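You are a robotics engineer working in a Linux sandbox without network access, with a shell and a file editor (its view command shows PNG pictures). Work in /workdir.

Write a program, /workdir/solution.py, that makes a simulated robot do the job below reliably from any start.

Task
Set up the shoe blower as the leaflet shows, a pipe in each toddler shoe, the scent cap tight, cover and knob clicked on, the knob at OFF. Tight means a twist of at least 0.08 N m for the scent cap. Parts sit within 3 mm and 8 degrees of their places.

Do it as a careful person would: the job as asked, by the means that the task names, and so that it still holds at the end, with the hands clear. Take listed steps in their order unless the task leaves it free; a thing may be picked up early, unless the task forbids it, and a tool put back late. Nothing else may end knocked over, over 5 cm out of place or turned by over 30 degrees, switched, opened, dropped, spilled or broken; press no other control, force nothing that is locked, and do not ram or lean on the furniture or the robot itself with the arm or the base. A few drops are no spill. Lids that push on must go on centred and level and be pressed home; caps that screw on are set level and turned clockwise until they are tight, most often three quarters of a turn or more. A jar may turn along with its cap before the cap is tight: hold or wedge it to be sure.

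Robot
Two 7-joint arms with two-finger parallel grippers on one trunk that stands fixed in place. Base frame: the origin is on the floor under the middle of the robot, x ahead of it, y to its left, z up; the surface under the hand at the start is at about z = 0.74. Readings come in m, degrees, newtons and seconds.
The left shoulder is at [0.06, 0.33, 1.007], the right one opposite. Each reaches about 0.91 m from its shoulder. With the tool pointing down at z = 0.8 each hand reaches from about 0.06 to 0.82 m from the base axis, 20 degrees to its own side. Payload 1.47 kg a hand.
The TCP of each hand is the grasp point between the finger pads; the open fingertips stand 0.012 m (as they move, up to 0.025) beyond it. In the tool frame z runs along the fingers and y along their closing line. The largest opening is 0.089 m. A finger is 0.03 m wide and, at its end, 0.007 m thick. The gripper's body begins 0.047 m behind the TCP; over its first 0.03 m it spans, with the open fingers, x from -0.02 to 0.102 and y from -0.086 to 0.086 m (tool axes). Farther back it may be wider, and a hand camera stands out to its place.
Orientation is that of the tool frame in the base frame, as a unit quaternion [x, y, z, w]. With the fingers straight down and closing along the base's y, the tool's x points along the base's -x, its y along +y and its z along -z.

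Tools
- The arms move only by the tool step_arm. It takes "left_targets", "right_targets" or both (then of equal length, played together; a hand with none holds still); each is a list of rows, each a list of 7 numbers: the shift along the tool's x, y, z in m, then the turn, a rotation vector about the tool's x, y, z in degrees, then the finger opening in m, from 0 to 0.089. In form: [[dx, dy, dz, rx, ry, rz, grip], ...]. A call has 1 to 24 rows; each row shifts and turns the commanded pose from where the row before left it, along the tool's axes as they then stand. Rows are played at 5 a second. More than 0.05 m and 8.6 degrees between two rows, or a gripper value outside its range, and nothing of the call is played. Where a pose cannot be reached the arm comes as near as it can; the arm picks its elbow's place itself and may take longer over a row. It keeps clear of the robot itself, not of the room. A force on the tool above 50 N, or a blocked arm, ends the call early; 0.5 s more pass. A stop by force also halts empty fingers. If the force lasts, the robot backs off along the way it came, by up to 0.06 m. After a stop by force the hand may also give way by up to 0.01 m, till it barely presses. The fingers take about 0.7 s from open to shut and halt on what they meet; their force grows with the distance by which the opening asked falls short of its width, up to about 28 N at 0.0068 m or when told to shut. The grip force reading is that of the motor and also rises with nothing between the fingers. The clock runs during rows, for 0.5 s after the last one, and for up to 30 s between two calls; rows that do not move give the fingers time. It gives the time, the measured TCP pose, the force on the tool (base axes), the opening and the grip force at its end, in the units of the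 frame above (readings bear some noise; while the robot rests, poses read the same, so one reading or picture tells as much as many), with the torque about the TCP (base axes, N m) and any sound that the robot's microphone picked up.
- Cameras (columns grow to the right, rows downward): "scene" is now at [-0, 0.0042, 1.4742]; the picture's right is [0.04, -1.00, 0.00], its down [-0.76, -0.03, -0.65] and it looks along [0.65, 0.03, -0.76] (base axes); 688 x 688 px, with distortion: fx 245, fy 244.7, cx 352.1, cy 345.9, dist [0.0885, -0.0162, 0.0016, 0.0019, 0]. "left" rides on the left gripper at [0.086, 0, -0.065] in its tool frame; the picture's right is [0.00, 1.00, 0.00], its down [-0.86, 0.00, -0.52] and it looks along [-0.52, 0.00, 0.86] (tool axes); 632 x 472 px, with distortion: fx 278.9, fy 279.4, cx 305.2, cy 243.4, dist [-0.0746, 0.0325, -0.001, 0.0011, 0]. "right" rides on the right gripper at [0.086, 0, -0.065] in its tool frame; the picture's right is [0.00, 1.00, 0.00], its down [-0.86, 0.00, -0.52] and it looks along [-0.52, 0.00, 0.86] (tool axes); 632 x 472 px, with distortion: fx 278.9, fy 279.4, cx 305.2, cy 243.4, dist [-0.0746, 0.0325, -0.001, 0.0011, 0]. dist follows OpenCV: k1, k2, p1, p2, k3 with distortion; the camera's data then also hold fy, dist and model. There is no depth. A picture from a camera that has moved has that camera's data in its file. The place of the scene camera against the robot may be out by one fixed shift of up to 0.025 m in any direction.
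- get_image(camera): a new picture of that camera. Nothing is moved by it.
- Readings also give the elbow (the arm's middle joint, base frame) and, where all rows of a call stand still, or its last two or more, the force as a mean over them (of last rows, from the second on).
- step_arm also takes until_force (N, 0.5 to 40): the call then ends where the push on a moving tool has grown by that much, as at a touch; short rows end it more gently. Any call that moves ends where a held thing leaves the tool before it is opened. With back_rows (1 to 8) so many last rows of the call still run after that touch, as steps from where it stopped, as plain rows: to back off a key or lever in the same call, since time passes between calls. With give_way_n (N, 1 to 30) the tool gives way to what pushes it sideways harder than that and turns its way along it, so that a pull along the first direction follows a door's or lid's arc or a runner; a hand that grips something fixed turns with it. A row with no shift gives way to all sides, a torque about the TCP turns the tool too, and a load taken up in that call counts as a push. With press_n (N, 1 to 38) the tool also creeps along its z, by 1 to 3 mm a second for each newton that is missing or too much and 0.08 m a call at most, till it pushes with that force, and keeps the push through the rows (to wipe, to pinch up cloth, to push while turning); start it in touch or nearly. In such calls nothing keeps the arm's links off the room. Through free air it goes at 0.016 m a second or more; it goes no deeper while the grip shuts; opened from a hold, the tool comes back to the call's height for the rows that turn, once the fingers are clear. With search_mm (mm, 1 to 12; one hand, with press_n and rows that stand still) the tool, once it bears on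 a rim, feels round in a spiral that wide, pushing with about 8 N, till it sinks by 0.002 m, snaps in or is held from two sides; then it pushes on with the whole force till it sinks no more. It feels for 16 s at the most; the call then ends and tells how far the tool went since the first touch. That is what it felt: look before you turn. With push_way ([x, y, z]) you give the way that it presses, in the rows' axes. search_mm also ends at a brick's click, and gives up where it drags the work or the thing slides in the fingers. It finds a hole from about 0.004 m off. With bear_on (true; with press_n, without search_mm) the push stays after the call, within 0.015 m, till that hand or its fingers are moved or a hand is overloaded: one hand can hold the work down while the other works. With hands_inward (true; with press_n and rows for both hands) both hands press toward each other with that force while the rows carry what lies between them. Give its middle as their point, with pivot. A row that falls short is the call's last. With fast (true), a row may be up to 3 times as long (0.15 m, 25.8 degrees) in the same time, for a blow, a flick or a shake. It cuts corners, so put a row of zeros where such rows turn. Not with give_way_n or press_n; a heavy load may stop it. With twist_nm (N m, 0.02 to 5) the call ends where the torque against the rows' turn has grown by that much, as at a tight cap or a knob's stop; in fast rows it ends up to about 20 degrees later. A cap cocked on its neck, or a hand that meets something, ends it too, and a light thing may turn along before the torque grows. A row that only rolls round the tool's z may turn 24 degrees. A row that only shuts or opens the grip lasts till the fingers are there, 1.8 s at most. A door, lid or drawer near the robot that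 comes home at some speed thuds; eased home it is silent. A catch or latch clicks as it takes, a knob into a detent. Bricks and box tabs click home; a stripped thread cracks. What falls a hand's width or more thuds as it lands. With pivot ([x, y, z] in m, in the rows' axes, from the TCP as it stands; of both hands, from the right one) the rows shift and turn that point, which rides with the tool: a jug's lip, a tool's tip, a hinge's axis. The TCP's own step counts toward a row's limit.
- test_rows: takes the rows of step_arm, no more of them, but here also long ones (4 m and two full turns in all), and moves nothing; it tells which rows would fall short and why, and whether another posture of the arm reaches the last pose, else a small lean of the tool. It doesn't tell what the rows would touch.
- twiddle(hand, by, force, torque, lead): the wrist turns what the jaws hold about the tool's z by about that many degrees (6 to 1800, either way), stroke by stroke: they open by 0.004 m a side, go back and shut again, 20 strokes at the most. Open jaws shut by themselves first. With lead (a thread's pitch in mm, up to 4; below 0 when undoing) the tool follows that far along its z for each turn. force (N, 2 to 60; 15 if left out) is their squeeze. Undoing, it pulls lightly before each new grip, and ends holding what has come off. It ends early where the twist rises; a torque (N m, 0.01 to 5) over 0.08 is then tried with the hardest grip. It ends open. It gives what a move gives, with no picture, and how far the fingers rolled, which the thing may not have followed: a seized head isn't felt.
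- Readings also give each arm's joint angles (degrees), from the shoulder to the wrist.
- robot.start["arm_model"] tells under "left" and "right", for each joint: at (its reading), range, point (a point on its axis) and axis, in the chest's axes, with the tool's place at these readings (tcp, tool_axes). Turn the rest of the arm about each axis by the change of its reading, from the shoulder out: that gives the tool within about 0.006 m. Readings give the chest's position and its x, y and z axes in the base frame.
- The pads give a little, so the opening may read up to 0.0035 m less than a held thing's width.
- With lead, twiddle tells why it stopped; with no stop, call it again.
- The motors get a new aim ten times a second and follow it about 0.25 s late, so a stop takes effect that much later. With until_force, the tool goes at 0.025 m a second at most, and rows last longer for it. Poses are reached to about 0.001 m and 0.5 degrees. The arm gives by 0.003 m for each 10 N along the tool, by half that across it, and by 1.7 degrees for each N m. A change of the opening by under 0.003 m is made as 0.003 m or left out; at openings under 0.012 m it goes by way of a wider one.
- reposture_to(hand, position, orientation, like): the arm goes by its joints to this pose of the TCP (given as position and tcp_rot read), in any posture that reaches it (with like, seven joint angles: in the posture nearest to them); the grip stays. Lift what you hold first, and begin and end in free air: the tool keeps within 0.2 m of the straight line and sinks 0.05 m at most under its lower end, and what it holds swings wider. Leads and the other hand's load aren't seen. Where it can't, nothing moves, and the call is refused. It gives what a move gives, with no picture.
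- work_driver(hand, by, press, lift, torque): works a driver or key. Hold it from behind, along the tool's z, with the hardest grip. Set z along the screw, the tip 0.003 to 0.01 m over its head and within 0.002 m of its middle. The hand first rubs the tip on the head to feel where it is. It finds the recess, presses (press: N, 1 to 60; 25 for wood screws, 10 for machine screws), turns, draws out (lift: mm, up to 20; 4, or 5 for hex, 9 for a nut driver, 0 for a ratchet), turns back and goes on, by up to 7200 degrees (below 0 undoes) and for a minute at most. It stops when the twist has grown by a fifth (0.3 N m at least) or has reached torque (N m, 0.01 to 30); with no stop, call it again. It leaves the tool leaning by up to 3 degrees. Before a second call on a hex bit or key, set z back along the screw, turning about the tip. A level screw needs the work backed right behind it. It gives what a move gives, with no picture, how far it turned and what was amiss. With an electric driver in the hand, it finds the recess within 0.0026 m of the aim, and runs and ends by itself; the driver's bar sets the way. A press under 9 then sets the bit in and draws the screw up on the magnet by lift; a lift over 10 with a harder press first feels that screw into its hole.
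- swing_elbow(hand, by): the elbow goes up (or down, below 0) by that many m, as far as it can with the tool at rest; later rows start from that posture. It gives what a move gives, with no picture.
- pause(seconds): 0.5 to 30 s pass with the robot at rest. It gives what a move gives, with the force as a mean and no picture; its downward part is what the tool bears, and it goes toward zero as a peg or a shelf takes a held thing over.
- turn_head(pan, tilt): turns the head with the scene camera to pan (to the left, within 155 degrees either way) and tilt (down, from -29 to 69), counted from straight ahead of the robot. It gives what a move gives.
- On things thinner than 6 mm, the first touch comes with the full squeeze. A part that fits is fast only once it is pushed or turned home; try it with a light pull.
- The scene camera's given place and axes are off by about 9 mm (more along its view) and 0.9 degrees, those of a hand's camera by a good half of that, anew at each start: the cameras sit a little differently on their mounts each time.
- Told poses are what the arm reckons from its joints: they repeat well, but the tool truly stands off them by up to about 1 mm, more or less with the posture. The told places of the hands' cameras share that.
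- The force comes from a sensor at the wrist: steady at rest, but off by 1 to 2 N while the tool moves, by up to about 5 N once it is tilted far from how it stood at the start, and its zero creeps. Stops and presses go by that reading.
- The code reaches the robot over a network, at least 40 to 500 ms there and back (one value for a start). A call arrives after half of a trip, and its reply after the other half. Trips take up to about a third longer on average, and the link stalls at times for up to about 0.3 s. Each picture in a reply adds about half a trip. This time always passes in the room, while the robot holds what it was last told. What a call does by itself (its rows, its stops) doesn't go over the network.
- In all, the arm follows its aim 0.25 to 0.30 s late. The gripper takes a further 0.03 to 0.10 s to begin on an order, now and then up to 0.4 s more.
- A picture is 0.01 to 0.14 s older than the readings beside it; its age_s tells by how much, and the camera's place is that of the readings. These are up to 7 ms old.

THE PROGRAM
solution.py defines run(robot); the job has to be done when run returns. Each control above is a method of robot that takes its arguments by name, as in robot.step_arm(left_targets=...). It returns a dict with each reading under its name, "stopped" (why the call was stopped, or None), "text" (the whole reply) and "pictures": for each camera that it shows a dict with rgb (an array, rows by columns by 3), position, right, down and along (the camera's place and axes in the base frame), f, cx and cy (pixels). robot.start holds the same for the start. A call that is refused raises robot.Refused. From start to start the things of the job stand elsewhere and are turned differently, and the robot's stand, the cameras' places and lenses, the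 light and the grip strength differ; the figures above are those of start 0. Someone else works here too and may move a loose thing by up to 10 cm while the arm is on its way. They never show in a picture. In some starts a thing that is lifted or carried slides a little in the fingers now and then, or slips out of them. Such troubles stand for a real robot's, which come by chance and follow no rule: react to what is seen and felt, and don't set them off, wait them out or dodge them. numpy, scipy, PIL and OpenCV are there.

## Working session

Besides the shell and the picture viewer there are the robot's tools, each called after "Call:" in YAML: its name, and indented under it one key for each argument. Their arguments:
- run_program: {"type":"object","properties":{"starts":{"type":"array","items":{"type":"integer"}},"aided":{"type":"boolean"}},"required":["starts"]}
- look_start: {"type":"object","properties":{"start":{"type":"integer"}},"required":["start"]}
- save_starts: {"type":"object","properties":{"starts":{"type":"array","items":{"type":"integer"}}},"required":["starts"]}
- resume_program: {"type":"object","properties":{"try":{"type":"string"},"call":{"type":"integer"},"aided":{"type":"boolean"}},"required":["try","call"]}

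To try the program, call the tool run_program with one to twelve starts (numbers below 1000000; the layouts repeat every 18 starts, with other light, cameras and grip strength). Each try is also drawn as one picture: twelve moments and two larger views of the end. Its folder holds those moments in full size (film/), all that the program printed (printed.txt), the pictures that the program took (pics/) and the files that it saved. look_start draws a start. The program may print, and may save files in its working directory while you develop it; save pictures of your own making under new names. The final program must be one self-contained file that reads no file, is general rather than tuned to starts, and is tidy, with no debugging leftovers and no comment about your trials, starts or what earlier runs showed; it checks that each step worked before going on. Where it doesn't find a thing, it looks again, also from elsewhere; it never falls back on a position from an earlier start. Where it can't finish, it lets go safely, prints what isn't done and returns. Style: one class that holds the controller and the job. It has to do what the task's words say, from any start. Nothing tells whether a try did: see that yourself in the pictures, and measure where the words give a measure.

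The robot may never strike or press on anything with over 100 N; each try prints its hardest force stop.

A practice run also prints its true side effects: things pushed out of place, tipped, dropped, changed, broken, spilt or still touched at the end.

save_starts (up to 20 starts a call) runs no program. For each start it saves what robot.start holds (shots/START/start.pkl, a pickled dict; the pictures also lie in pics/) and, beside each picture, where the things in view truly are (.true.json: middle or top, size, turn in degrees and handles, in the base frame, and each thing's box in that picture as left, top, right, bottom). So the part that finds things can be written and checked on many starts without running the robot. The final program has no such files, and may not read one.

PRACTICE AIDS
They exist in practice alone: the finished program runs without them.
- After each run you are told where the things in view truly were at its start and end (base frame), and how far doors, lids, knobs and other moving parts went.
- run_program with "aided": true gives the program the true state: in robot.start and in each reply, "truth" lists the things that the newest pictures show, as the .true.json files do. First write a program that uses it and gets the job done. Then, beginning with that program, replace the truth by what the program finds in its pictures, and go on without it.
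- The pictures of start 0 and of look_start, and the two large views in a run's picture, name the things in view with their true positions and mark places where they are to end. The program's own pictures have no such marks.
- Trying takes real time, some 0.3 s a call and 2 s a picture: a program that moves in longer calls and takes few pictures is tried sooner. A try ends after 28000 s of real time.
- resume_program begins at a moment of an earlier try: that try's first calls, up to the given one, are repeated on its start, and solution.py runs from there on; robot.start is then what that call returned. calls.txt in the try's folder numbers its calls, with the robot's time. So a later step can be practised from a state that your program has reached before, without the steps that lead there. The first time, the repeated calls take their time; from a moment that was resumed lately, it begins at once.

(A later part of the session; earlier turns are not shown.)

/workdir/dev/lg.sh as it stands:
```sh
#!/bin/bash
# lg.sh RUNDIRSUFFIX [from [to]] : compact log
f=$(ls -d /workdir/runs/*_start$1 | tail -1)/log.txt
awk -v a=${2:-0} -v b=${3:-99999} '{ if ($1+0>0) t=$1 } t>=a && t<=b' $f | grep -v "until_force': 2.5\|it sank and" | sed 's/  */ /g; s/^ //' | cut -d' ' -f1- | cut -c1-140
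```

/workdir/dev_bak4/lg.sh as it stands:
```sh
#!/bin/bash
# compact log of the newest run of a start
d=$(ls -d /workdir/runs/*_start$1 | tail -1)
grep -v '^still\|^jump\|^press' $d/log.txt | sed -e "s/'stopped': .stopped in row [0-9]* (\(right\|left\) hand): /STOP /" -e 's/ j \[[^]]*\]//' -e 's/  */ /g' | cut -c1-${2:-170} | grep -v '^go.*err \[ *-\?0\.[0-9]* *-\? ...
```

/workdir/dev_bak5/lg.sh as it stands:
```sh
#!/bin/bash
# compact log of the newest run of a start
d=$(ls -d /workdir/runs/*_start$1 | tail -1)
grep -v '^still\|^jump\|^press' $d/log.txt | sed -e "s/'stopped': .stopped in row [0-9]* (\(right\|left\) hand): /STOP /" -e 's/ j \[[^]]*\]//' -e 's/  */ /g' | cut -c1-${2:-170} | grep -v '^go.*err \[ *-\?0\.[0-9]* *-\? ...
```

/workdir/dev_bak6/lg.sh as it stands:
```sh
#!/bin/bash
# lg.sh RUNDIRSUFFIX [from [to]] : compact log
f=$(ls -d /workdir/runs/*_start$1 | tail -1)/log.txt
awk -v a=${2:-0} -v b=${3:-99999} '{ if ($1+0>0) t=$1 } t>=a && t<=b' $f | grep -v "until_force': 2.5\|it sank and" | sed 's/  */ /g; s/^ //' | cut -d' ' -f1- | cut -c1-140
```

Call:
run_program:
  starts: [4,16,0,2,7,13]
  aided: true

```text
start 4: the program ran to its end; ended at 820 s after 607 calls; force stops 0; side effects: none; picture: runs/018_start4/film.png
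truly, at the start (base frame, m): riser tube middle [0.603, -0.105, 0.773], turned -90.0 degrees; air pipe middle [0.709, -0.105, 0.789], turned -90.0 degrees; riser tube middle [0.603, -0.163, 0.773], turned -90.0 degrees; air pipe middle [0.709, -0.163, 0.789], turned -90.0 degrees; riser tube middle [0.603, -0.221, 0.773], turned -90.0 degrees; air pipe middle [0.709, -0.221, 0.789], turned -90.0 degrees; riser tube middle [0.603, -0.279, 0.773], turned -90.0 degrees; air pipe middle [0.709, -0.279, 0.789], turned -90.0 degrees; air filter middle [0.543, -0.242, 0.77], turned -90.0 degrees; scent cartridge middle [0.54, -0.105, 0.769], turned -90.0 degrees; red toddler shoe middle [0.503, 0.504, 0.778], turned -87.0 degrees; red toddler shoe middle [0.683, 0.501, 0.778], turned -93.0 degrees; blue toddler shoe middle [0.593, 0.51, 0.778], turned -94.0 degrees; blue toddler shoe middle [0.775, 0.597, 0.778], turned 98.0 degrees; filter cover middle [0.399, -0.227, 0.754], turned 3.0 degrees; scent cap middle [0.483, -0.121, 0.763], turned 162.0 degrees
truly, at the end (base frame, m): riser tube middle [0.661, 0.318, 0.811], turned -134.0 degrees; air pipe middle [0.619, 0.319, 0.825], turned -91.0 degrees; riser tube middle [0.661, 0.223, 0.811], turned -163.0 degrees; air pipe middle [0.619, 0.018, 0.824], turned -90.0 degrees; riser tube middle [0.661, 0.113, 0.811], turned -73.0 degrees; air pipe middle [0.619, 0.114, 0.825], turned -91.0 degrees; riser tube middle [0.661, 0.018, 0.811], turned -67.0 degrees; air pipe middle [0.619, 0.225, 0.825], turned -92.0 degrees; air filter middle [0.543, -0.242, 0.77], turned -90.0 degrees; scent cartridge middle [0.54, -0.105, 0.769], turned -90.0 degrees; red toddler shoe middle [0.54, 0.319, 0.776], turned 180.0 degrees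; red toddler shoe middle [0.539, 0.224, 0.776], turned 179.0 degrees; blue toddler shoe middle [0.538, 0.019, 0.776], turned 179.0 degrees; blue toddler shoe middle [0.539, 0.115, 0.776], turned 179.0 degrees; filter cover middle [0.399, -0.227, 0.754], turned 3.0 degrees; scent cap middle [0.483, -0.121, 0.763], turned 162.0 degrees

start 16: the program ran to its end; ended at 511 s after 330 calls; force stops 0; side effects: none; picture: runs/018_start16/film.png
truly, at the start (base frame, m): riser tube middle [0.603, -0.205, 0.773], turned -90.0 degrees; air pipe middle [0.709, -0.205, 0.789], turned -90.0 degrees; riser tube middle [0.603, -0.263, 0.773], turned -90.0 degrees; air pipe middle [0.709, -0.263, 0.789], turned -90.0 degrees; riser tube middle [0.595, -0.326, 0.773], turned -30.0 degrees; air pipe middle [0.709, -0.321, 0.789], turned -90.0 degrees; riser tube middle [0.603, -0.379, 0.773], turned -90.0 degrees; air pipe middle [0.709, -0.379, 0.789], turned -90.0 degrees; air filter middle [0.543, -0.342, 0.77], turned -90.0 degrees; scent cartridge middle [0.539, -0.186, 0.769], turned -67.0 degrees; red toddler shoe middle [0.502, 0.409, 0.778], turned -85.0 degrees; red toddler shoe middle [0.682, 0.412, 0.778], turned -91.0 degrees; blue toddler shoe middle [0.592, 0.419, 0.778], turned -92.0 degrees; blue toddler shoe middle [0.798, 0.417, 0.778], turned 77.0 degrees; filter cover middle [0.48, -0.342, 0.762], turned -90.0 degrees; scent cap middle [0.473, -0.211, 0.763], turned -73.0 degrees
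truly, at the end (base frame, m): riser tube middle [0.661, 0.218, 0.81], turned -117.0 degrees; air pipe middle [0.709, -0.205, 0.789], turned -90.0 degrees; riser tube middle [0.662, 0.013, 0.81], turned -70.0 degrees; air pipe middle [0.709, -0.263, 0.789], turned -90.0 degrees; riser tube middle [0.646, -0.332, 0.763], turned -151.0 degrees; air pipe middle [0.709, -0.321, 0.789], turned -90.0 degrees; riser tube middle [0.662, 0.123, 0.81], turned -135.0 degrees; air pipe middle [0.709, -0.379, 0.789], turned -90.0 degrees; air filter middle [0.543, -0.342, 0.77], turned -90.0 degrees; scent cartridge middle [0.539, -0.186, 0.769], turned -67.0 degrees; red toddler shoe middle [0.502, 0.409, 0.778], turned -85.0 degrees; red toddler shoe middle [0.682, 0.412, 0.778], turned -91.0 degrees; blue toddler shoe middle [0.592, 0.419, 0.778], turned -92.0 degrees; blue toddler shoe middle [0.798, 0.417, 0.778], turned 77.0 degrees; filter cover middle [0.48, -0.342, 0.762], turned -90.0 degrees; scent cap middle [0.473, -0.211, 0.763], turned -73.0 degrees

start 0: the program ran to its end; ended at 1087 s after 895 calls; force stops 0; side effects: none; picture: runs/018_start0/film.png
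truly, at the start (base frame, m): riser tube middle [0.653, -0.205, 0.773], turned -90.0 degrees; air pipe middle [0.759, -0.205, 0.789], turned -90.0 degrees; riser tube middle [0.653, -0.263, 0.773], turned -90.0 degrees; air pipe middle [0.759, -0.263, 0.789], turned -90.0 degrees; riser tube middle [0.653, -0.321, 0.773], turned -90.0 degrees; air pipe middle [0.759, -0.321, 0.789], turned -90.0 degrees; riser tube middle [0.653, -0.379, 0.773], turned -90.0 degrees; air pipe middle [0.722, -0.451, 0.756], turned 90.0 degrees; air filter middle [0.593, -0.342, 0.77], turned -90.0 degrees; scent cartridge middle [0.59, -0.205, 0.769], turned -90.0 degrees; red toddler shoe middle [0.546, 0.399, 0.778], turned -78.0 degrees; red toddler shoe middle [0.724, 0.423, 0.778], turned -84.0 degrees; blue toddler shoe middle [0.634, 0.418, 0.778], turned -85.0 degrees; blue toddler shoe middle [0.828, 0.419, 0.778], turned -79.0 degrees; filter cover middle [0.53, -0.342, 0.762], turned -90.0 degrees; scent cap middle [0.488, -0.173, 0.759], turned -176.0 degrees
truly, at the end (base frame, m): riser tube middle [0.711, 0.218, 0.811], turned -125.0 degrees; air pipe middle [0.669, 0.013, 0.825], turned -89.0 degrees; riser tube middle [0.711, -0.082, 0.811], turned -69.0 degrees; air pipe middle [0.669, 0.122, 0.824], turned -89.0 degrees; riser tube middle [0.711, 0.013, 0.811], turned -74.0 degrees; air pipe middle [0.669, 0.218, 0.824], turned -90.0 degrees; riser tube middle [0.711, 0.123, 0.811], turned -121.0 degrees; air pipe middle [0.669, -0.083, 0.824], turned -88.0 degrees; air filter middle [0.593, -0.342, 0.77], turned -90.0 degrees; scent cartridge middle [0.59, -0.205, 0.769], turned -90.0 degrees; red toddler shoe middle [0.589, 0.218, 0.776], turned -180.0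 degrees; red toddler shoe middle [0.59, 0.123, 0.776], turned 179.0 degrees; blue toddler shoe middle [0.594, -0.066, 0.776], turned -159.0 degrees; blue toddler shoe middle [0.589, 0.012, 0.776], turned -178.0 degrees; filter cover middle [0.53, -0.342, 0.762], turned -90.0 degrees; scent cap middle [0.488, -0.173, 0.759], turned -176.0 degrees

start 2: the program ran to its end; ended at 904 s after 689 calls; force stops 0; side effects: none; picture: runs/018_start2/film.png
truly, at the start (base frame, m): riser tube middle [0.581, -0.184, 0.773], turned -171.0 degrees; air pipe middle [0.709, -0.205, 0.789], turned -90.0 degrees; riser tube middle [0.603, -0.263, 0.773], turned -90.0 degrees; air pipe middle [0.709, -0.263, 0.789], turned -90.0 degrees; riser tube middle [0.603, -0.321, 0.773], turned -90.0 degrees; air pipe middle [0.709, -0.321, 0.789], turned -90.0 degrees; riser tube middle [0.603, -0.379, 0.773], turned -90.0 degrees; air pipe middle [0.666, -0.464, 0.753], turned -85.0 degrees; air filter middle [0.543, -0.342, 0.77], turned -90.0 degrees; scent cartridge middle [0.522, -0.176, 0.769], turned -122.0 degrees; red toddler shoe middle [0.445, 0.408, 0.778], turned 2.0 degrees; red toddler shoe middle [0.664, 0.418, 0.778], turned 89.0 degrees; blue toddler shoe middle [0.585, 0.41, 0.778], turned -93.0 degrees; blue toddler shoe middle [0.796, 0.415, 0.778], turned 88.0 degrees; filter cover middle [0.318, -0.359, 0.754], turned 34.0 degrees; scent cap middle [0.46, -0.27, 0.763], turned 180.0 degrees
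truly, at the end (base frame, m): riser tube middle [0.661, 0.218, 0.811], turned 119.0 degrees; air pipe middle [0.619, 0.013, 0.825], turned -90.0 degrees; riser tube middle [0.661, -0.082, 0.811], turned 97.0 degrees; air pipe middle [0.619, 0.123, 0.825], turned -89.0 degrees; riser tube middle [0.661, 0.013, 0.811], turned -68.0 degrees; air pipe middle [0.619, 0.218, 0.824], turned -90.0 degrees; riser tube middle [0.661, 0.123, 0.811], turned -164.0 degrees; air pipe middle [0.619, -0.082, 0.824], turned -89.0 degrees; air filter middle [0.543, -0.342, 0.77], turned -90.0 degrees; scent cartridge middle [0.522, -0.176, 0.769], turned -122.0 degrees; red toddler shoe middle [0.539, 0.123, 0.776], turned -179.0 degrees; red toddler shoe middle [0.539, 0.218, 0.776], turned -180.0 degrees; blue toddler shoe middle [0.544, -0.065, 0.776], turned -157.0 degrees; blue toddler shoe middle [0.538, 0.014, 0.776], turned 179.0 degrees; filter cover middle [0.318, -0.359, 0.754], turned 34.0 degrees; scent cap middle [0.46, -0.27, 0.763], turned 180.0 degrees

start 7: the program ran to its end; ended at 1136 s after 794 calls; force stops 0; side effects: none; picture: runs/018_start7/film.png
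truly, at the start (base frame, m): riser tube middle [0.593, -0.155, 0.773], turned 127.0 degrees; air pipe middle [0.769, -0.134, 0.771], turned 94.0 degrees; riser tube middle [0.603, -0.213, 0.773], turned -90.0 degrees; air pipe middle [0.709, -0.213, 0.789], turned -90.0 degrees; riser tube middle [0.603, -0.271, 0.773], turned -90.0 degrees; air pipe middle [0.709, -0.271, 0.789], turned -90.0 degrees; riser tube middle [0.584, -0.318, 0.773], turned -166.0 degrees; air pipe middle [0.762, -0.327, 0.771], turned 107.0 degrees; air filter middle [0.543, -0.292, 0.77], turned -90.0 degrees; scent cartridge middle [0.51, -0.105, 0.755], turned -128.0 degrees; red toddler shoe middle [0.464, 0.428, 0.778], turned -85.0 degrees; red toddler shoe middle [0.672, 0.495, 0.778], turned -93.0 degrees; blue toddler shoe middle [0.585, 0.46, 0.778], turned -93.0 degrees; blue toddler shoe middle [0.79, 0.422, 0.778], turned -129.0 degrees; filter cover middle [0.48, -0.292, 0.762], turned -90.0 degrees; scent cap middle [0.441, -0.196, 0.761], turned -58.0 degrees
truly, at the end (base frame, m): riser tube middle [0.661, 0.268, 0.811], turned 110.0 degrees; air pipe middle [0.619, 0.064, 0.825], turned -90.0 degrees; riser tube middle [0.661, 0.173, 0.811], turned -96.0 degrees; air pipe middle [0.619, 0.173, 0.824], turned -90.0 degrees; riser tube middle [0.661, 0.063, 0.811], turned -108.0 degrees; air pipe middle [0.619, 0.27, 0.824], turned -92.0 degrees; riser tube middle [0.661, -0.032, 0.811], turned 132.0 degrees; air pipe middle [0.619, -0.031, 0.825], turned -90.0 degrees; air filter middle [0.543, -0.292, 0.77], turned -90.0 degrees; scent cartridge middle [0.51, -0.105, 0.755], turned -128.0 degrees; red toddler shoe middle [0.538, 0.268, 0.776], turned -180.0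 degrees; red toddler shoe middle [0.539, 0.173, 0.776], turned -180.0 degrees; blue toddler shoe middle [0.543, -0.015, 0.776], turned -157.0 degrees; blue toddler shoe middle [0.539, 0.062, 0.776], turned -179.0 degrees; filter cover middle [0.48, -0.292, 0.762], turned -90.0 degrees; scent cap middle [0.441, -0.196, 0.761], turned -58.0 degrees

start 13: the program ran to its end; ended at 507 s after 268 calls; force stops 11, the hardest at 69 N; side effects: none; picture: runs/018_start13/film.png
truly, at the start (base frame, m): riser tube middle [0.603, -0.155, 0.773], turned -90.0 degrees; air pipe middle [0.742, -0.116, 0.77], turned -59.0 degrees; riser tube middle [0.603, -0.213, 0.773], turned -90.0 degrees; air pipe middle [0.709, -0.213, 0.789], turned -90.0 degrees; riser tube middle [0.603, -0.271, 0.773], turned -90.0 degrees; air pipe middle [0.709, -0.271, 0.789], turned -90.0 degrees; riser tube middle [0.603, -0.329, 0.773], turned -90.0 degrees; air pipe middle [0.668, -0.354, 0.757], turned 68.0 degrees; air filter middle [0.543, -0.292, 0.77], turned -90.0 degrees; scent cartridge middle [0.517, -0.156, 0.769], turned -167.0 degrees; red toddler shoe middle [0.447, 0.455, 0.778], turned -106.0 degrees; red toddler shoe middle [0.665, 0.47, 0.778], turned -93.0 degrees; blue toddler shoe middle [0.576, 0.48, 0.778], turned -94.0 degrees; blue toddler shoe middle [0.8, 0.484, 0.778], turned 8.0 degrees; filter cover middle [0.36, -0.284, 0.754], turned -19.0 degrees; scent cap middle [0.451, -0.18, 0.763], turned 64.0 degrees
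truly, at the end (base frame, m): riser tube middle [0.603, -0.155, 0.773], turned -90.0 degrees; air pipe middle [0.742, -0.116, 0.77], turned -59.0 degrees; riser tube middle [0.603, -0.213, 0.773], turned -90.0 degrees; air pipe middle [0.709, -0.213, 0.789], turned -90.0 degrees; riser tube middle [0.603, -0.271, 0.773], turned -90.0 degrees; air pipe middle [0.709, -0.271, 0.789], turned -90.0 degrees; riser tube middle [0.603, -0.329, 0.773], turned -90.0 degrees; air pipe middle [0.668, -0.354, 0.757], turned 68.0 degrees; air filter middle [0.543, -0.292, 0.77], turned -90.0 degrees; scent cartridge middle [0.517, -0.156, 0.769], turned -167.0 degrees; red toddler shoe middle [0.447, 0.455, 0.778], turned -106.0 degrees; red toddler shoe middle [0.665, 0.47, 0.778], turned -93.0 degrees; blue toddler shoe middle [0.576, 0.48, 0.778], turned -94.0 degrees; blue toddler shoe middle [0.8, 0.484, 0.778], turned 8.0 degrees; filter cover middle [0.36, -0.284, 0.754], turned -19.0 degrees; scent cap middle [0.451, -0.18, 0.763], turned 64.0 degrees
```

```bash
cd /workdir && dev/lg.sh 13 | head -40; echo; dev/lg.sh 16 | tail -60
```

```text
48 26 SEARCH pipe (87.7 -388.9 80.2)
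250 102 REFUSED reposture_to it found no way there; nothing moved
254 103 REFUSED reposture_to it found no way there; nothing moved
255 104 REFUSED reposture_to it found no way there; nothing moved
257 105 REFUSED reposture_to it found no way there; nothing moved
259 107 REFUSED reposture_to it found no way there; nothing moved
259 107 REFUSED reposture_to it found no way there; nothing moved
260 108 REFUSED reposture_to it found no way there; nothing moved
264 111 REFUSED reposture_to it found no way there; nothing moved
269 116 REFUSED reposture_to it found no way there; nothing moved
271 117 REFUSED reposture_to it found no way there; nothing moved
274 119 REFUSED reposture_to it found no way there; nothing moved
278 122 REFUSED reposture_to it found no way there; nothing moved
283 127 REFUSED reposture_to it found no way there; nothing moved
285 128 REFUSED reposture_to it found no way there; nothing moved
285 128 REFUSED reposture_to it found no way there; nothing moved
286 129 REFUSED reposture_to it found no way there; nothing moved
289 131 REFUSED reposture_to it found no way there; nothing moved
293 134 REFUSED reposture_to it found no way there; nothing moved
298 139 REFUSED reposture_to it found no way there; nothing moved
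300 140 REFUSED reposture_to it found no way there; nothing moved
302 142 REFUSED reposture_to it found no way there; nothing moved
302 142 REFUSED reposture_to it found no way there; nothing moved
304 143 REFUSED reposture_to it found no way there; nothing moved
306 145 REFUSED reposture_to it found no way there; nothing moved
310 148 REFUSED reposture_to it found no way there; nothing moved
316 153 REFUSED reposture_to it found no way there; nothing moved
318 154 REFUSED reposture_to it found no way there; nothing moved
471 224 ! repo {} the force on the tool passed its limit at 59 
481 228 ! repo {} the force on the tool passed its limit at 54 
487 229 ! repo {} the force on the tool passed its limit at 59 
492 233 ! repo {} the force on the tool passed its limit at 59 
494 234 ! repo {} the force on the tool passed its limit at 59 
495 235 ! repo {} the force on the tool passed its limit at 50 
497 236 ! repo {} the force on the tool passed its limit at 60 
498 237 ! repo {} the force on the tool passed its limit at 65 
500 238 ! repo {} the force on the tool passed its limit at 69 
501 239 ! repo {} the force on the tool passed its limit at 50 
503 240 ! repo {} the force on the tool passed its limit at 62 
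Stopped: a pipe wasn't found

174 97 PLAN riser R 3.4 w30 (-66.7 -394.2 33.0) l19>66 h66 -> seat (-0.0 55.0 70.0) l20>15 h15 cpu2
185 104 fit pick p20 0.63 g0 (-0.1 0.4 0.0) 0.5 T(0.8 0.7 0.0) t0/0
190 109 fit pick p21 0.63 g0 (0.0 0.0 0.0) 0.1 T(0.8 0.7 0.0) t0/0
201 119 ! repo {} the held thing left the tool; the commanded p thud
riser: it slipped out of the fingers
202 119 SEARCH riser (-58.8 -373.3 158.2)
217 128 FOUND (-15.6 -400.5 23.0) t90 0.59 T(0.9 -0.0 0.0) t90/90 p25
217 128 PLAN riser R 3.6 w30 (-58.7 -447.1 33.0) l29>97 h-82 -> seat (-0.0 55.0 70.0) l30>60 h-119 cpu2
228 135 fit pick p26 0.75 g0 (0.9 -0.9 0.0) 0.0 T(1.7 -0.5 0.0) t0/0
232 140 fit pick p27 0.79 g0 (0.1 -0.0 0.0) 0.0 T(1.8 -0.6 0.0) t0/0
253 158 fit held p29 0.41 g0 (1.1 1.6 0.7) (0.2 1.2 0.3) T(1.2 -1.3 -0.4) t1/1
257 163 fit held p30 0.49 g0 (-0.3 0.3 -0.4) (-0.0 0.2 -0.1) T(0.6 -0.6 0.2) t0/1
272 172 put (-0.7 -0.6 0.8) 0.8
280 179 fit exam p32 0.74 g0 (-0.2 1.5 -0.3) 0.9 T(0.5 0.1 -0.1) t0/0
280 179 HOME riser 0.4 -0.1 0.1
280 179 PLAN riser R 3.1 w30 (-58.7 -331.3 33.0) l10>69 h69 -> seat (0.0 -55.0 70.0) l10>90 h90 cpu1
290 183 fit pick p33 0.76 g0 (-0.2 0.6 0.0) 0.0 T(0.5 0.7 0.0) t0/0
294 188 fit pick p34 0.79 g0 (0.1 -0.0 0.0) 0.1 T(0.6 0.7 0.0) t0/0
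312 205 fit held p36 0.49 g0 (0.3 0.6 0.1) (0.2 0.1 -0.1) T(0.0 -0.1 -0.4) t0/0
316 210 fit held p37 0.45 g0 (-0.3 0.1 -0.1) (0.0 -0.1 0.0) T(0.2 0.7 -0.5) t0/0
329 220 put (0.3 -0.3 0.3) 0.6
340 227 fit exam p39 0.56 g0 (-0.1 -0.0 -0.4) 0.6 T(0.3 0.2 -0.1) t0/0
340 227 HOME riser 0.3 -0.1 0.0
riser: no grasp brings it to its place
340 227 SEARCH riser (-15.6 -400.5 23.0)
358 236 FOUND (-15.3 -400.2 23.0) t90 0.57 T(1.2 0.2 0.0) t90/90 p42
riser: no grasp brings it to its place
358 236 SEARCH riser (-15.3 -400.2 23.0)
371 245 FOUND (-15.6 -400.3 23.0) t90 0.59 T(0.9 0.1 0.0) t90/90 p45
riser: no grasp brings it to its place
371 245 SEARCH riser (-15.6 -400.3 23.0)
386 254 FOUND (-15.2 -400.2 23.0) t90 0.61 T(1.2 0.3 0.0) t90/90 p48
riser: no grasp brings it to its place
386 254 SEARCH riser (-15.2 -400.2 23.0)
403 263 FOUND (-15.3 -400.4 23.6) t89 0.57 T(1.2 0.0 0.6) t89/90 p51
riser: no grasp brings it to its place
403 263 SEARCH riser (-15.3 -400.4 23.6)
416 272 FOUND (-15.6 -400.2 23.0) t90 0.60 T(0.9 0.2 0.0) t90/90 p54
riser: no grasp brings it to its place
416 272 SEARCH riser (-15.6 -400.2 23.0)
431 281 FOUND (-15.4 -400.3 23.0) t90 0.62 T(1.1 0.2 0.0) t90/90 p57
riser: no grasp brings it to its place
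431 281 SEARCH riser (-15.4 -400.3 23.0)
448 290 FOUND (-15.3 -400.1 23.0) t90 0.56 T(1.1 0.3 0.0) t90/90 p60
riser: no grasp brings it to its place
448 290 SEARCH riser (-15.3 -400.1 23.0)
461 299 FOUND (-15.6 -400.4 23.6) t89 0.60 T(0.9 0.0 0.6) t90/90 p63
riser: no grasp brings it to its place
461 299 SEARCH riser (-15.6 -400.4 23.6)
476 308 FOUND (-15.4 -400.4 23.6) t89 0.61 T(1.1 0.1 0.6) t89/90 p66
riser: no grasp brings it to its place
476 308 SEARCH riser (-15.4 -400.4 23.6)
493 317 FOUND (-15.2 -400.4 23.0) t90 0.56 T(1.3 0.1 0.0) t90/90 p69
riser: no grasp brings it to its place
493 317 SEARCH riser (-15.2 -400.4 23.0)
506 326 FOUND (-15.6 -400.1 23.6) t89 0.59 T(0.9 0.3 0.6) t90/90 p72
riser: no grasp brings it to its place
Stopped: the riser didn't get to its place
Not done: riser, red shoe, blue shoe, red shoe, blue shoe, pipe, pipe, pipe, pipe
511 327 END cpu 75 mem 334
```

```bash
cd /workdir && export OMP_NUM_THREADS=1; grep -n "" runs/018_start13/moves.txt | sed -n '1,400p' | awk '{ if (NR>60 && NR<80 || NR>118 && NR<150) print }' | cut -c1-200; python3 dev/o.py f 018_start16:25 018_start16:24 018_start13:9 018_start13:10
```

```text
61:127 284 repo l  (-432.4 -374.0 662.5) F (-0.6 -0.3 0.3) M [0.11, -0.07, 0.06] w88.8 [58, 12, 30, 53, -29, 71, -68]  
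62:128 285 repo l  (-432.6 -374.2 820.2) F (-0.4 -0.7 0.3) M [0.13, -0.06, 0.08] w88.8 [64, 23, 32, 24, -28, 60, -68]  
63:129 287 repo l  (-432.1 -373.9 820.2) F (-0.4 -0.2 0.4) M [0.15, -0.04, 0.06] w88.8 [63, 24, 32, 24, -27, 61, -68]  
64:130 288 repo l  (-432.2 -373.8 820.3) F (-0.5 -0.2 0.4) M [0.14, -0.05, 0.07] w88.8 [63, 24, 32, 24, -27, 61, -68]  
65:131 289 repo l  (-432.1 -372.9 819.1) F (-0.6 0.2 0.6) M [0.16, -0.05, 0.09] w88.8 [59, 24, 37, 24, -24, 60, -67]  
66:132 291 repo l  (-431.8 -374.3 818.0) F (-0.4 0.0 0.1) M [0.1, -0.08, 0.05] w88.8 [59, 24, 38, 24, -25, 60, -67]  
67:133 292 repo l  (-432.5 -373.5 818.3) F (0.0 -0.2 0.0) M [0.09, -0.06, 0.0] w88.8 [59, 23, 37, 26, -26, 60, -66]  
68:134 293 repo l  (-431.7 -371.8 815.9) F (-0.3 -0.1 0.1) M [0.11, -0.06, 0.04] w88.8 [53, 24, 49, 26, -29, 61, -66]  
69:135 294 repo l  (-432.0 -371.6 816.2) F (-0.2 -0.2 0.1) M [0.1, -0.05, 0.04] w88.8 [53, 23, 49, 27, -28, 60, -66]  
70:136 296 repo l  (-432.1 -371.8 816.2) F (-0.4 -0.1 -0.1) M [0.06, -0.08, 0.05] w88.8 [52, 22, 48, 29, -29, 59, -66]  
71:137 297 repo l  (-433.1 -372.4 815.8) F (-0.7 -0.4 0.1) M [0.12, -0.07, 0.09] w88.8 [56, 24, 46, 25, -31, 62, -66]  
72:138 298 repo l  (-431.9 -372.5 815.4) F (-0.2 0.1 0.2) M [0.11, -0.08, 0.02] w88.8 [57, 24, 46, 24, -31, 62, -66]  
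73:139 299 repo l  (-431.9 -372.2 813.5) F (-0.8 -0.8 0.4) M [0.17, -0.08, 0.14] w88.8 [52, 24, 54, 27, -33, 62, -65]  
74:140 300 repo l  (-432.7 -372.2 851.3) F (-0.6 0.1 0.3) M [0.13, -0.09, 0.09] w88.8 [58, 28, 54, 18, -35, 56, -65]  
75:141 302 repo l  (-433.5 -371.3 888.9) F (0.5 0.0 0.8) M [0.2, -0.08, -0.03] w88.8 [63, 32, 54, 12, -36, 46, -64]  
76:142 303 repo l  (-433.8 -366.6 883.7) F (0.0 0.1 0.2) M [0.14, -0.05, 0.04] w88.8 [61, 32, 56, 12, -32, 49, -65]  
77:143 304 repo l  (-433.5 -367.0 881.2) F (-0.1 -0.5 0.3) M [0.15, -0.07, 0.03] w88.8 [61, 31, 55, 13, -34, 50, -64]  
78:144 306 repo l  (-434.0 -367.8 880.8) F (-0.4 0.1 0.3) M [0.13, -0.07, 0.06] w88.8 [59, 30, 54, 16, -34, 49, -63]  
79:145 307 repo l  (-432.0 -366.0 875.2) F (-0.4 -0.5 0.6) M [0.19, -0.09, 0.1] w88.8 [55, 30, 61, 16, -29, 51, -63]  
119:233 494 repo l  (-409.6 510.0 197.1) F (-0.2 0.1 0.3) M [-0.01, -0.02, -0.01] w88.8 [-41, -20, -20, 141, 3, 60, 75] the force on the tool passed its limit at 59  
120:234 496 repo l  (-396.5 509.2 196.6) F (0.4 -2.3 1.1) M [0.28, 0.15, 0.15] w88.8 [-25, -24, -34, 142, -2, 56, 78] the force on the tool passed its limit at 59  
121:235 497 repo l  (-382.4 501.1 192.0) F (0.1 0.5 0.4) M [-0.09, -0.01, -0.05] w88.8 [-23, -24, -32, 144, -6, 54, 72] the force on the tool passed its limit at 50  
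122:236 499 repo l  (-382.3 499.5 188.3) F (0.0 0.0 0.1) M [-0.04, -0.01, -0.04] w88.8 [-26, -23, -28, 144, -6, 54, 70] the force on the tool passed its limit at 60  
123:237 500 repo l  (-382.9 499.0 186.5) F (0.6 -1.8 0.4) M [0.2, 0.07, -0.05] w88.8 [-28, -22, -26, 144, -6, 54, 68] the force on the tool passed its limit at 65  
124:238 502 repo l  (-372.2 498.8 187.3) F (-0.1 -1.6 0.5) M [0.18, 0.05, 0.11] w88.8 [-14, -26, -39, 145, -12, 52, 73] the force on the tool passed its limit at 69  
125:239 503 repo l  (-340.8 497.3 194.5) F (0.6 -0.5 0.0) M [0.04, 0.09, -0.03] w88.8 [-10, -21, -36, 140, -14, 53, 57] the force on the tool passed its limit at 50  
126:240 504 repo l  (-342.5 499.3 195.8) F (0.4 -2.0 0.7) M [0.17, 0.04, -0.05] w88.8 [-15, -19, -31, 140, -14, 54, 53] the force on the tool passed its limit at 62  
127:241 507 repo l  (-281.6 301.5 290.1) F (0.0 0.2 0.2) M [-0.03, 0.01, -0.02] w88.8 [3, -30, -15, 133, -8, 76, -8]  
```

View /workdir/v/a.png

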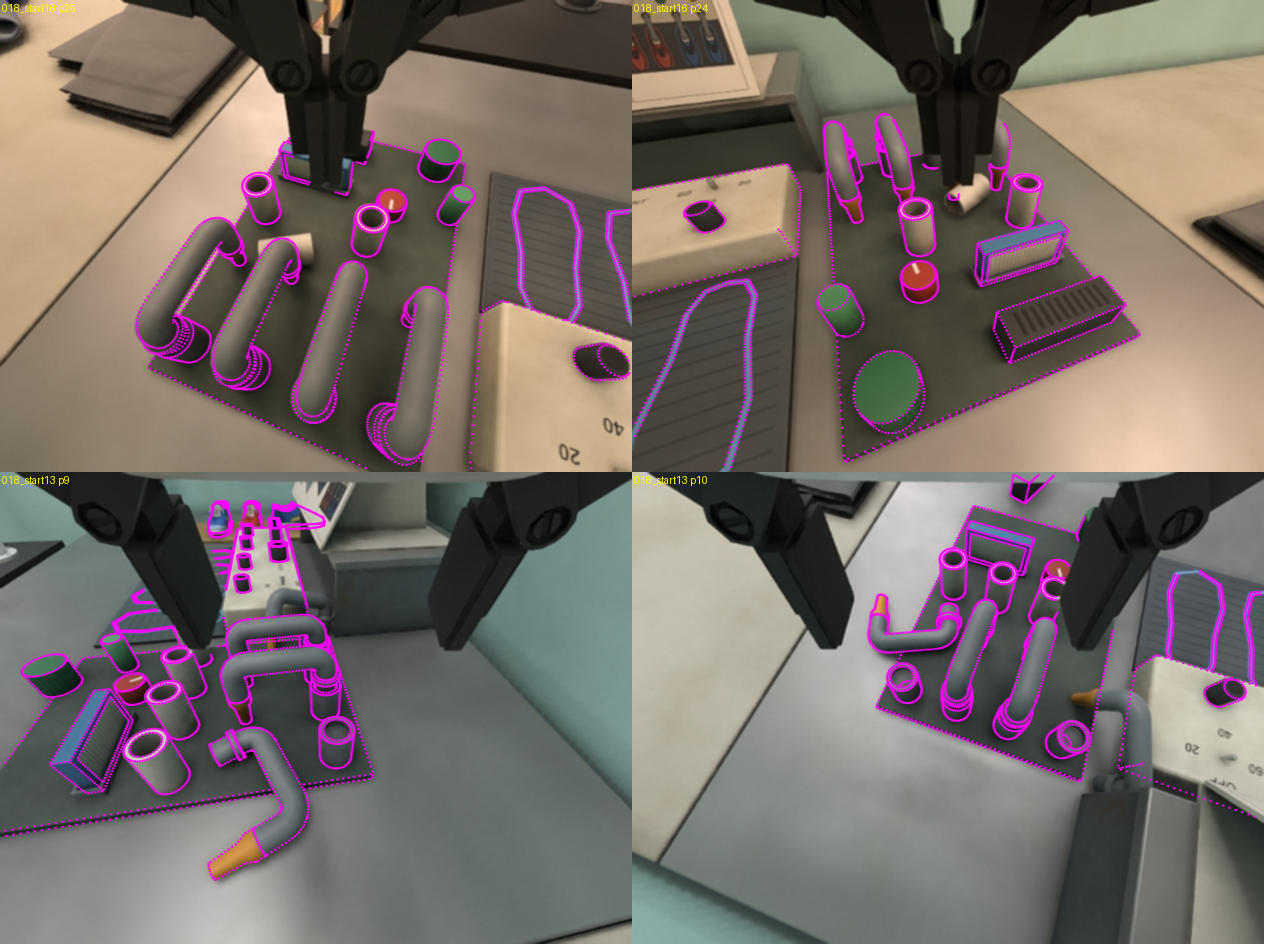

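```bash
cd /workdir && export OMP_NUM_THREADS=1; sed -n '100,119p' runs/018_start13/moves.txt | cut -c1-170; ls runs/018_start13 | tail -12; ls runs/018_start13/film
```

```text
184 392 repo l  (56.5 114.3 182.7) F (-0.4 0.2 0.3) M [-0.04, -0.02, -0.04] w88.8 [3, 35, 12, 79, -21, 60, -118]  
187 400 repo l  (37.7 219.0 183.2) F (-0.3 -0.1 0.1) M [0.02, -0.03, -0.02] w88.8 [0, 26, -2, 94, 8, 48, 153]  
190 406 repo l  (-110.9 287.1 183.3) F (-0.1 0.2 0.1) M [-0.01, -0.02, -0.02] w88.8 [-54, 11, 42, 115, 8, 57, 83]  
193 411 repo l  (-38.9 89.9 182.9) F (-0.1 0.2 0.1) M [-0.03, 0.0, -0.01] w88.8 [-5, 34, 30, 80, -25, 82, -32]  
196 416 repo l  (-10.6 251.1 183.1) F (-0.1 -0.1 -0.3) M [0.02, 0.0, -0.01] w88.8 [-22, 39, 24, 71, -6, 84, 40]  
199 423 repo l  (-385.3 274.5 183.1) F (-0.2 0.2 0.4) M [0.0, -0.04, -0.02] w88.8 [-23, -53, -6, 166, 10, 67, 89]  
202 429 repo l  (-385.6 90.3 182.6) F (-0.1 0.1 0.4) M [-0.04, 0.01, -0.04] w88.8 [48, -43, -6, 160, -19, 67, -69]  
205 434 repo l  (-432.0 146.1 183.2) F (0.1 -0.1 -0.1) M [0.02, 0.02, -0.03] w88.8 [43, -80, -6, 175, -19, 79, -116]  
208 442 repo l  (-197.1 312.6 183.3) F (-0.2 0.0 0.5) M [-0.03, -0.03, 0.0] w88.8 [-1, 0, -8, 123, -11, 67, 10]  
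209 445 repo l  (38.1 479.0 182.9) F (-0.2 0.2 0.0) M [-0.01, -0.04, -0.03] w88.8 [-37, 41, 17, 70, -2, 60, 136]  
212 448 repo l  (38.0 478.9 183.1) F (-0.2 0.1 0.1) M [-0.01, -0.04, -0.03] w88.8 [-37, 41, 17, 71, -2, 60, 136]  
215 457 repo l  (84.8 349.6 182.8) F (-0.3 0.0 0.3) M [-0.03, -0.02, -0.03] w88.8 [-19, 44, 18, 64, -26, 66, -117]  
218 466 repo l  (-192.1 478.6 182.5) F (-0.2 0.0 0.3) M [0.01, 0.0, -0.02] w88.8 [-117, 9, 81, 126, 4, 45, 122]  
221 470 repo l  (-43.5 482.9 203.9) F (-0.2 0.0 0.4) M [-0.01, -0.03, -0.01] w88.8 [-48, 34, 31, 78, -18, 72, 24]  
224 475 repo l  (-67.5 487.1 196.8) F (0.0 -2.7 1.8) M [0.35, -0.04, -0.04] w88.8 [-50, 33, 30, 81, -11, 73, 54] the force on the tool passed its limit at 59  
225 480 repo l  (-173.8 373.1 183.2) F (0.1 0.1 0.3) M [-0.02, 0.04, -0.02] w88.8 [-13, -7, -6, 137, -10, 38, -152]  
228 488 repo l  (-373.3 493.0 181.6) F (0.6 0.1 -0.2) M [-0.03, 0.06, -0.03] w88.8 [-30, -21, -22, 145, -5, 52, 51] the force on the tool passed its limit at 54  
229 489 repo l  (-362.7 493.1 185.7) F (-0.3 -6.1 3.3) M [0.92, 0.04, 0.12] w88.8 [-22, -20, -28, 143, -7, 54, 60] the force on the tool passed its limit at 59  
230 491 repo l  (-432.7 478.7 182.6) F (0.0 -0.1 0.2) M [0.04, 0.02, -0.01] w88.8 [-39, -32, -26, 153, 1, 55, 98]  
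233 494 repo l  (-409.6 510.0 197.1) F (-0.2 0.1 0.3) M [-0.01, -0.02, -0.01] w88.8 [-41, -20, -20, 141, 3, 60, 75] the force on the tool passed its limit at 59  
p049.pkl
p050.pkl
p051.pkl
p052.pkl
p053.pkl
p054.pkl
p055.pkl
p056.pkl
p057.pkl
pics
printed.txt
solution.py
00_0s.png
01_19s.png
02_42s.png
03_87s.png
04_123s.png
05_154s.png
06_193s.png
07_237s.png
08_292s.png
09_348s.png
10_442s.png
11_507s.png
```

View /workdir/runs/018_start13/film.png

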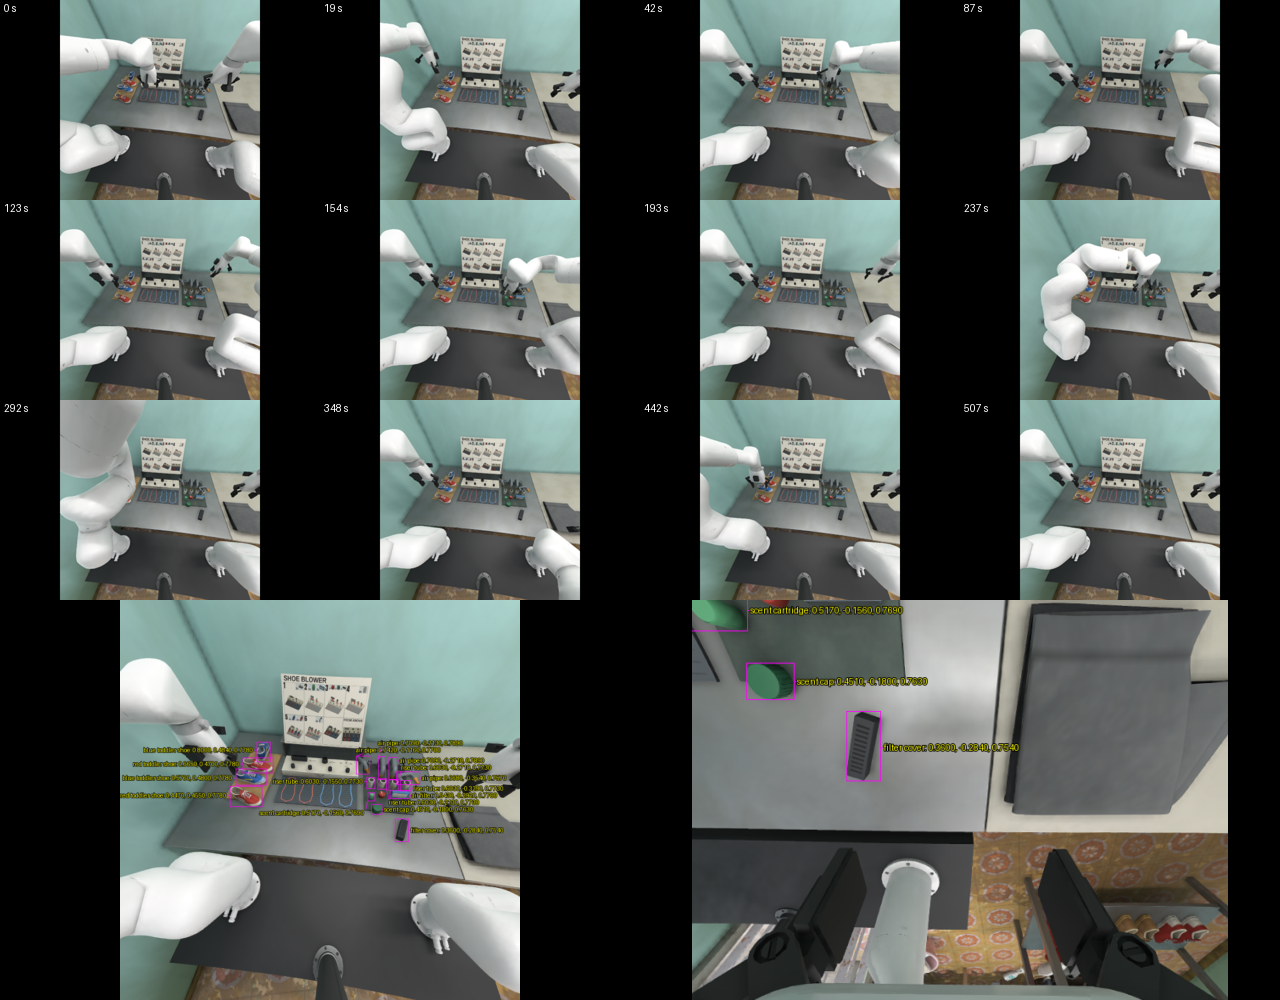

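```bash
cd /workdir && grep -n "PLAN\|HOME\|SEARCH\|FOUND\|^[a-z]\|!" runs/018_start2/log.txt | grep -v "until_force': 2.5\|it sank and" | cut -d: -f2- | sed 's/  */ /g' | cut -c1-150 | tail -42
```

```text
 46 26 PLAN riser L 3.2 w30 (-80.1 -251.9 33.0) l10>-49 h130 -> seat (-0.3 150.0 70.0) l10>-119 h60 cpu3
 140 78 HOME riser 0.6 0.3 0.0
 140 78 PLAN riser R 3.3 w30 (-58.0 -447.1 33.0) l19>135 h-44 -> seat (-0.1 55.0 70.0) l19>60 h-119 cpu2
 204 128 HOME riser 0.2 -0.1 0.1
 204 128 PLAN riser R 3.1 w30 (-58.1 -389.0 33.0) l10>69 h-110 -> seat (0.1 -55.0 70.0) l10>90 h-89 cpu1
 263 177 HOME riser 0.3 0.1 0.0
 263 177 PLAN riser R 3.1 w30 (-58.0 -330.9 33.0) l0>-39 h-39 -> seat (0.3 -150.0 70.0) l0>150 h150 cpu1
 327 226 HOME riser 0.6 0.2 0.1
 327 226 PLAN red shoe L 3.1 w44 (1.5 348.7 8.0) l0>88 h88 -> seat (-123.3 149.7 6.0) l0>-179 h-179 cpu1
 381 272 HOME red shoe 0.6 0.0 0.4
 381 272 PLAN blue shoe L 3.1 w44 (-77.5 341.1 8.0) l0>86 h86 -> seat (-122.7 -150.3 6.0) l0>0 h0 cpu1
 443 322 HOME blue shoe 1.1 0.0 0.1
 443 322 PLAN red shoe L 3.1 w44 (-215.0 339.5 8.7) l5>7 h-177 -> seat (-123.1 54.7 6.0) l0>0 h0 cpu0
 496 367 HOME red shoe 0.3 0.0 0.5
 496 367 PLAN blue shoe L 4.7 w44 (134.0 346.2 8.0) l20>-49 h-95 -> seat (-122.9 -55.3 6.0) l20>42 h-3 cpu1
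 557 417 HOME blue shoe 0.9 0.0 0.0
 557 417 PLAN pipe R 3.6 w21 (89.0 -388.7 79.9) l33>61 h172 -> seat (-0.3 150.0 120.0) l33>61 h172 cpu4
 624 470 NOTHOME pipe 4.2 2.3 5.2
 624 470 PLAN pipe L 3.1 w21 (-9.1 148.6 122.0) l10>11 h179 -> seat (-0.3 150.0 120.0) l0>-179 h-179 cpu0
 664 503 HOME pipe 3.6 2.0 4.1
 664 503 PLAN pipe R 3.3 w21 (88.9 -330.4 80.0) l21>42 h176 -> seat (-0.1 55.0 120.0) l21>44 h176 cpu4
 731 554 HOME pipe 1.9 1.3 2.6
 731 554 PLAN pipe R 3.1 w21 (88.8 -272.3 79.7) l15>86 h-179 -> seat (0.1 -55.0 120.0) l14>90 h-179 cpu3
 794 603 HOME pipe 3.2 1.6 3.9
 794 603 PLAN pipe R 14.0 w21 (-33.0 -566.4 12.7) l17>-19 h-102 -> station (0.3 -150.0 120.0) l74>-44 h45 cpu2
 813 618 ! step {'until_force': 4} the force on the tool changed by as much as w 
 862 657 NOTHOME pipe 3.0 1.4 24.7
 862 657 PLAN pipe R 3.1 w21 (-6.2 -152.4 121.2) l8>24 h-155 -> seat (0.3 -150.0 120.0) l0>-179 h-179 cpu0
 899 688 HOME pipe 3.6 2.2 4.5
```

```bash
cd /workdir && cat dev/e9.py | cut -c1-220; ls runs | grep -E "^01[0-3]"; cat runs/012_*/log.txt 2>/dev/null | cut -c1-170 | grep -i -n "pipe\|riser" | head -40
```

```text
def run(robot):
    sys.stdout = open('log.txt', 'w', buffering=1)
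    x = X(robot); x.truth = robot.start['truth']; h = 'right'
    f = x.t('air filter')['centre']; O = np.array([f[0] + 0.119, f[1] + 0.410, 0.74])
    x.jump('left', hand_at([0.40, 0.42, 1.02], -45))
    def ramp(h, ns=(3, 6, 10, 15, 20, 25, 30, 35)):
        for n in ns: x.press(h, n, 6, give_way_n=1)
    def leave(h, w):
        x.press(h, 1, 6, give_way_n=1); x.still(h, 2, g=w); x.up(h, 0.06)
    def turn(by, n):
        for i in range(n):
            T = x.pose(h); down = T[:3, :3].T @ -UP; piv = apply(inverse(T), np.array([[O[0] + 0.062, O[1] - 0.140, 0.80]]))[0]
            x.last = robot.step_arm(right_targets=[[0, 0, 0, *map(float, down * by), 0.0]], pivot=[*map(float, piv)], twist_nm=0.3)
            print('yaw', round(wrap(yaw_of(x.pose(h)) - 180), 1)); x.brief(h)
    if O[1] > 0.1:   # knob
        k = O + [-0.119, -0.330, 0.008]
        first = O[1] > 0.15
        x.pick(h, hold_at(k + [0, 0, 0.009], 25 if first else 45, 20, 0.031), 0.044, 0.09); x.shot(h)
        T = hold_at(O + [0.062, -0.140, 0.057 + 0.009], 25 if first else 20, 20, 0.031)
        x.jump(h, shift(0, 0, 0.04) @ T); x.go(h, shift(0, 0, 0.003) @ T); x.shot(h)
        ramp(h, (3, 6, 10, 15, 20, 25, 30)); x.shot(h); x.press(h, 2, 6, give_way_n=1)
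        if first: turn(5, 10); x.tell(h, 'knob'); turn(-5, 5)
        else: turn(-5, 10); x.tell(h, 'knob'); turn(5, 6)
        x.still(h, 2, g=0.05); x.up(h, 0.06); x.tell(h, 'knob'); x.look(h, O + [0.062, -0.140, 0.05], 0.17, 20, 59)
    else:
        c = np.array(x.t('riser', O + [-0.059, -0.273, 0])['centre'])
        x.pick(h, hold_at(c + [0, 0, 0.003], 10, 15, 0.030), 0.046, 0.10)
        T = hold_at(O + [0, -0.150, 0.065 + 0.028], 20, 15, 0.030)
        x.jump(h, shift(0, 0, 0.04) @ T); x.go(h, shift(0.0025, 0.002, 0.003) @ T)
        x.press(h, 3, 6, give_way_n=1); x.press(h, 10, 6, search_mm=5); print(x.last['text'][:600]); x.press(h, 5, 6, give_way_n=1)
        leave(h, 0.05); x.tell(h, 'riser')
        x.jump(h, hand_at([0.45, -0.35, 1.0], 45)); h = 'left'
        s = x.t('blue', O + [-0.07, 0.35, 0]); S = shift(s['centre']) @ spin(2, s['yaw']) @ shift(0, 0, -0.03)
        g = hold_at([-0.020, 0, 0.016], 180, 0, 0.042)
        x.pick(h, S @ g, 0.07, 0.10); x.tell(h, 'blue')
        T = shift(O + [-0.123, -0.150, 0.006]) @ spin(2, 180) @ g
        x.jump(h, shift(0, 0, 0.05) @ T); x.go(h, shift(0, 0, 0.005) @ T); x.tell(h, 'blue'); x.go(h, shift(0, 0, -0.003) @ T, until_force=2, step=0.002); x.still(h, 2, g=0.07); x.up(h, 0.07); x.tell(h, 'blue')
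        x.jump('left', hand_at([0.40, 0.42, 1.02], -45)); h = 'right'
        p = O + [0.082, -0.273, 0.0795]
        x.pick(h, hold_at(p + [-0.020, 0, -0.010], 0, 15, 0.020), 0.04, 0.08); x.tell(h, 'pipe')
        T = hold_at(O + [-0.026, -0.150, 0.095 + 0.047 - 0.010], 0, 15, 0.020)
        x.jump(h, shift(0, 0, 0.04) @ T); x.go(h, shift(0, 0, 0.004) @ T); x.tell(h, 'pipe')
        ramp(h, (3, 6)); x.tell(h, 'pipe', 'riser'); leave(h, 0.05); x.tell(h, 'pipe', 'riser', 'blue')
        x.look(h, O + [-0.05, -0.150, 0.07], 0.2, 90, 30)
        robot.pause(seconds=20); x.tell(h, 'pipe', 'riser', 'blue')
010_start16
011_start16
011_start4
011_start7
012_start16
012_start4
012_start5
013_start0
013_start4
40:   T riser tube [0.662, -0.082, 0.81] -81.0 0 [0.785, 0.835]
41:   T riser tube [0.603, -0.263, 0.773] -90.0 0 [0.748, 0.798]
42:   T riser tube [0.595, -0.326, 0.773] -30.0 0 [0.748, 0.798]
43:   T riser tube [0.603, -0.379, 0.773] -90.0 0 [0.748, 0.798]
75:   T air pipe [0.709, -0.205, 0.868] -89.0 2 [0.827, 0.91]
76:   T air pipe [0.709, -0.263, 0.789] -90.0 0 [0.748, 0.829]
77:   T air pipe [0.709, -0.321, 0.789] -90.0 0 [0.748, 0.829]
78:   T air pipe [0.709, -0.379, 0.789] -90.0 0 [0.748, 0.829]
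82:   T air pipe [0.621, -0.08, 0.857] -90.0 2 [0.815, 0.898]
83:   T air pipe [0.709, -0.263, 0.789] -90.0 0 [0.748, 0.829]
84:   T air pipe [0.709, -0.321, 0.789] -90.0 0 [0.748, 0.829]
85:   T air pipe [0.709, -0.379, 0.789] -90.0 0 [0.748, 0.829]
91:   T riser tube [0.662, -0.081, 0.81] -82.0 2 [0.785, 0.836]
92:   T air pipe [0.622, -0.08, 0.83] -90.0 2 [0.788, 0.871]
93:   T riser tube [0.603, -0.263, 0.773] -90.0 0 [0.748, 0.798]
94:   T air pipe [0.709, -0.263, 0.789] -90.0 0 [0.748, 0.829]
95:   T riser tube [0.595, -0.326, 0.773] -30.0 0 [0.748, 0.798]
96:   T air pipe [0.709, -0.321, 0.789] -90.0 0 [0.748, 0.829]
97:   T riser tube [0.603, -0.379, 0.773] -90.0 0 [0.748, 0.798]
98:   T air pipe [0.709, -0.379, 0.789] -90.0 0 [0.748, 0.829]
104:   T riser tube [0.661, -0.082, 0.811] -83.0 4 [0.785, 0.837]
105:   T air pipe [0.619, -0.081, 0.824] -90.0 9 [0.775, 0.874]
106:   T riser tube [0.603, -0.263, 0.773] -90.0 0 [0.748, 0.798]
107:   T air pipe [0.709, -0.263, 0.789] -90.0 0 [0.748, 0.829]
108:   T riser tube [0.595, -0.326, 0.773] -30.0 0 [0.748, 0.798]
109:   T air pipe [0.709, -0.321, 0.789] -90.0 0 [0.748, 0.829]
110:   T riser tube [0.603, -0.379, 0.773] -90.0 0 [0.748, 0.798]
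111:   T air pipe [0.709, -0.379, 0.789] -90.0 0 [0.748, 0.829]
117:   T riser tube [0.661, -0.082, 0.811] -83.0 4 [0.785, 0.837]
118:   T air pipe [0.619, -0.081, 0.824] -90.0 9 [0.775, 0.874]
119:   T riser tube [0.603, -0.263, 0.773] -90.0 0 [0.748, 0.798]
120:   T air pipe [0.709, -0.263, 0.789] -90.0 0 [0.748, 0.829]
121:   T riser tube [0.595, -0.326, 0.773] -30.0 0 [0.748, 0.798]
122:   T air pipe [0.709, -0.321, 0.789] -90.0 0 [0.748, 0.829]
123:   T riser tube [0.603, -0.379, 0.773] -90.0 0 [0.748, 0.798]
124:   T air pipe [0.709, -0.379, 0.789] -90.0 0 [0.748, 0.829]
```

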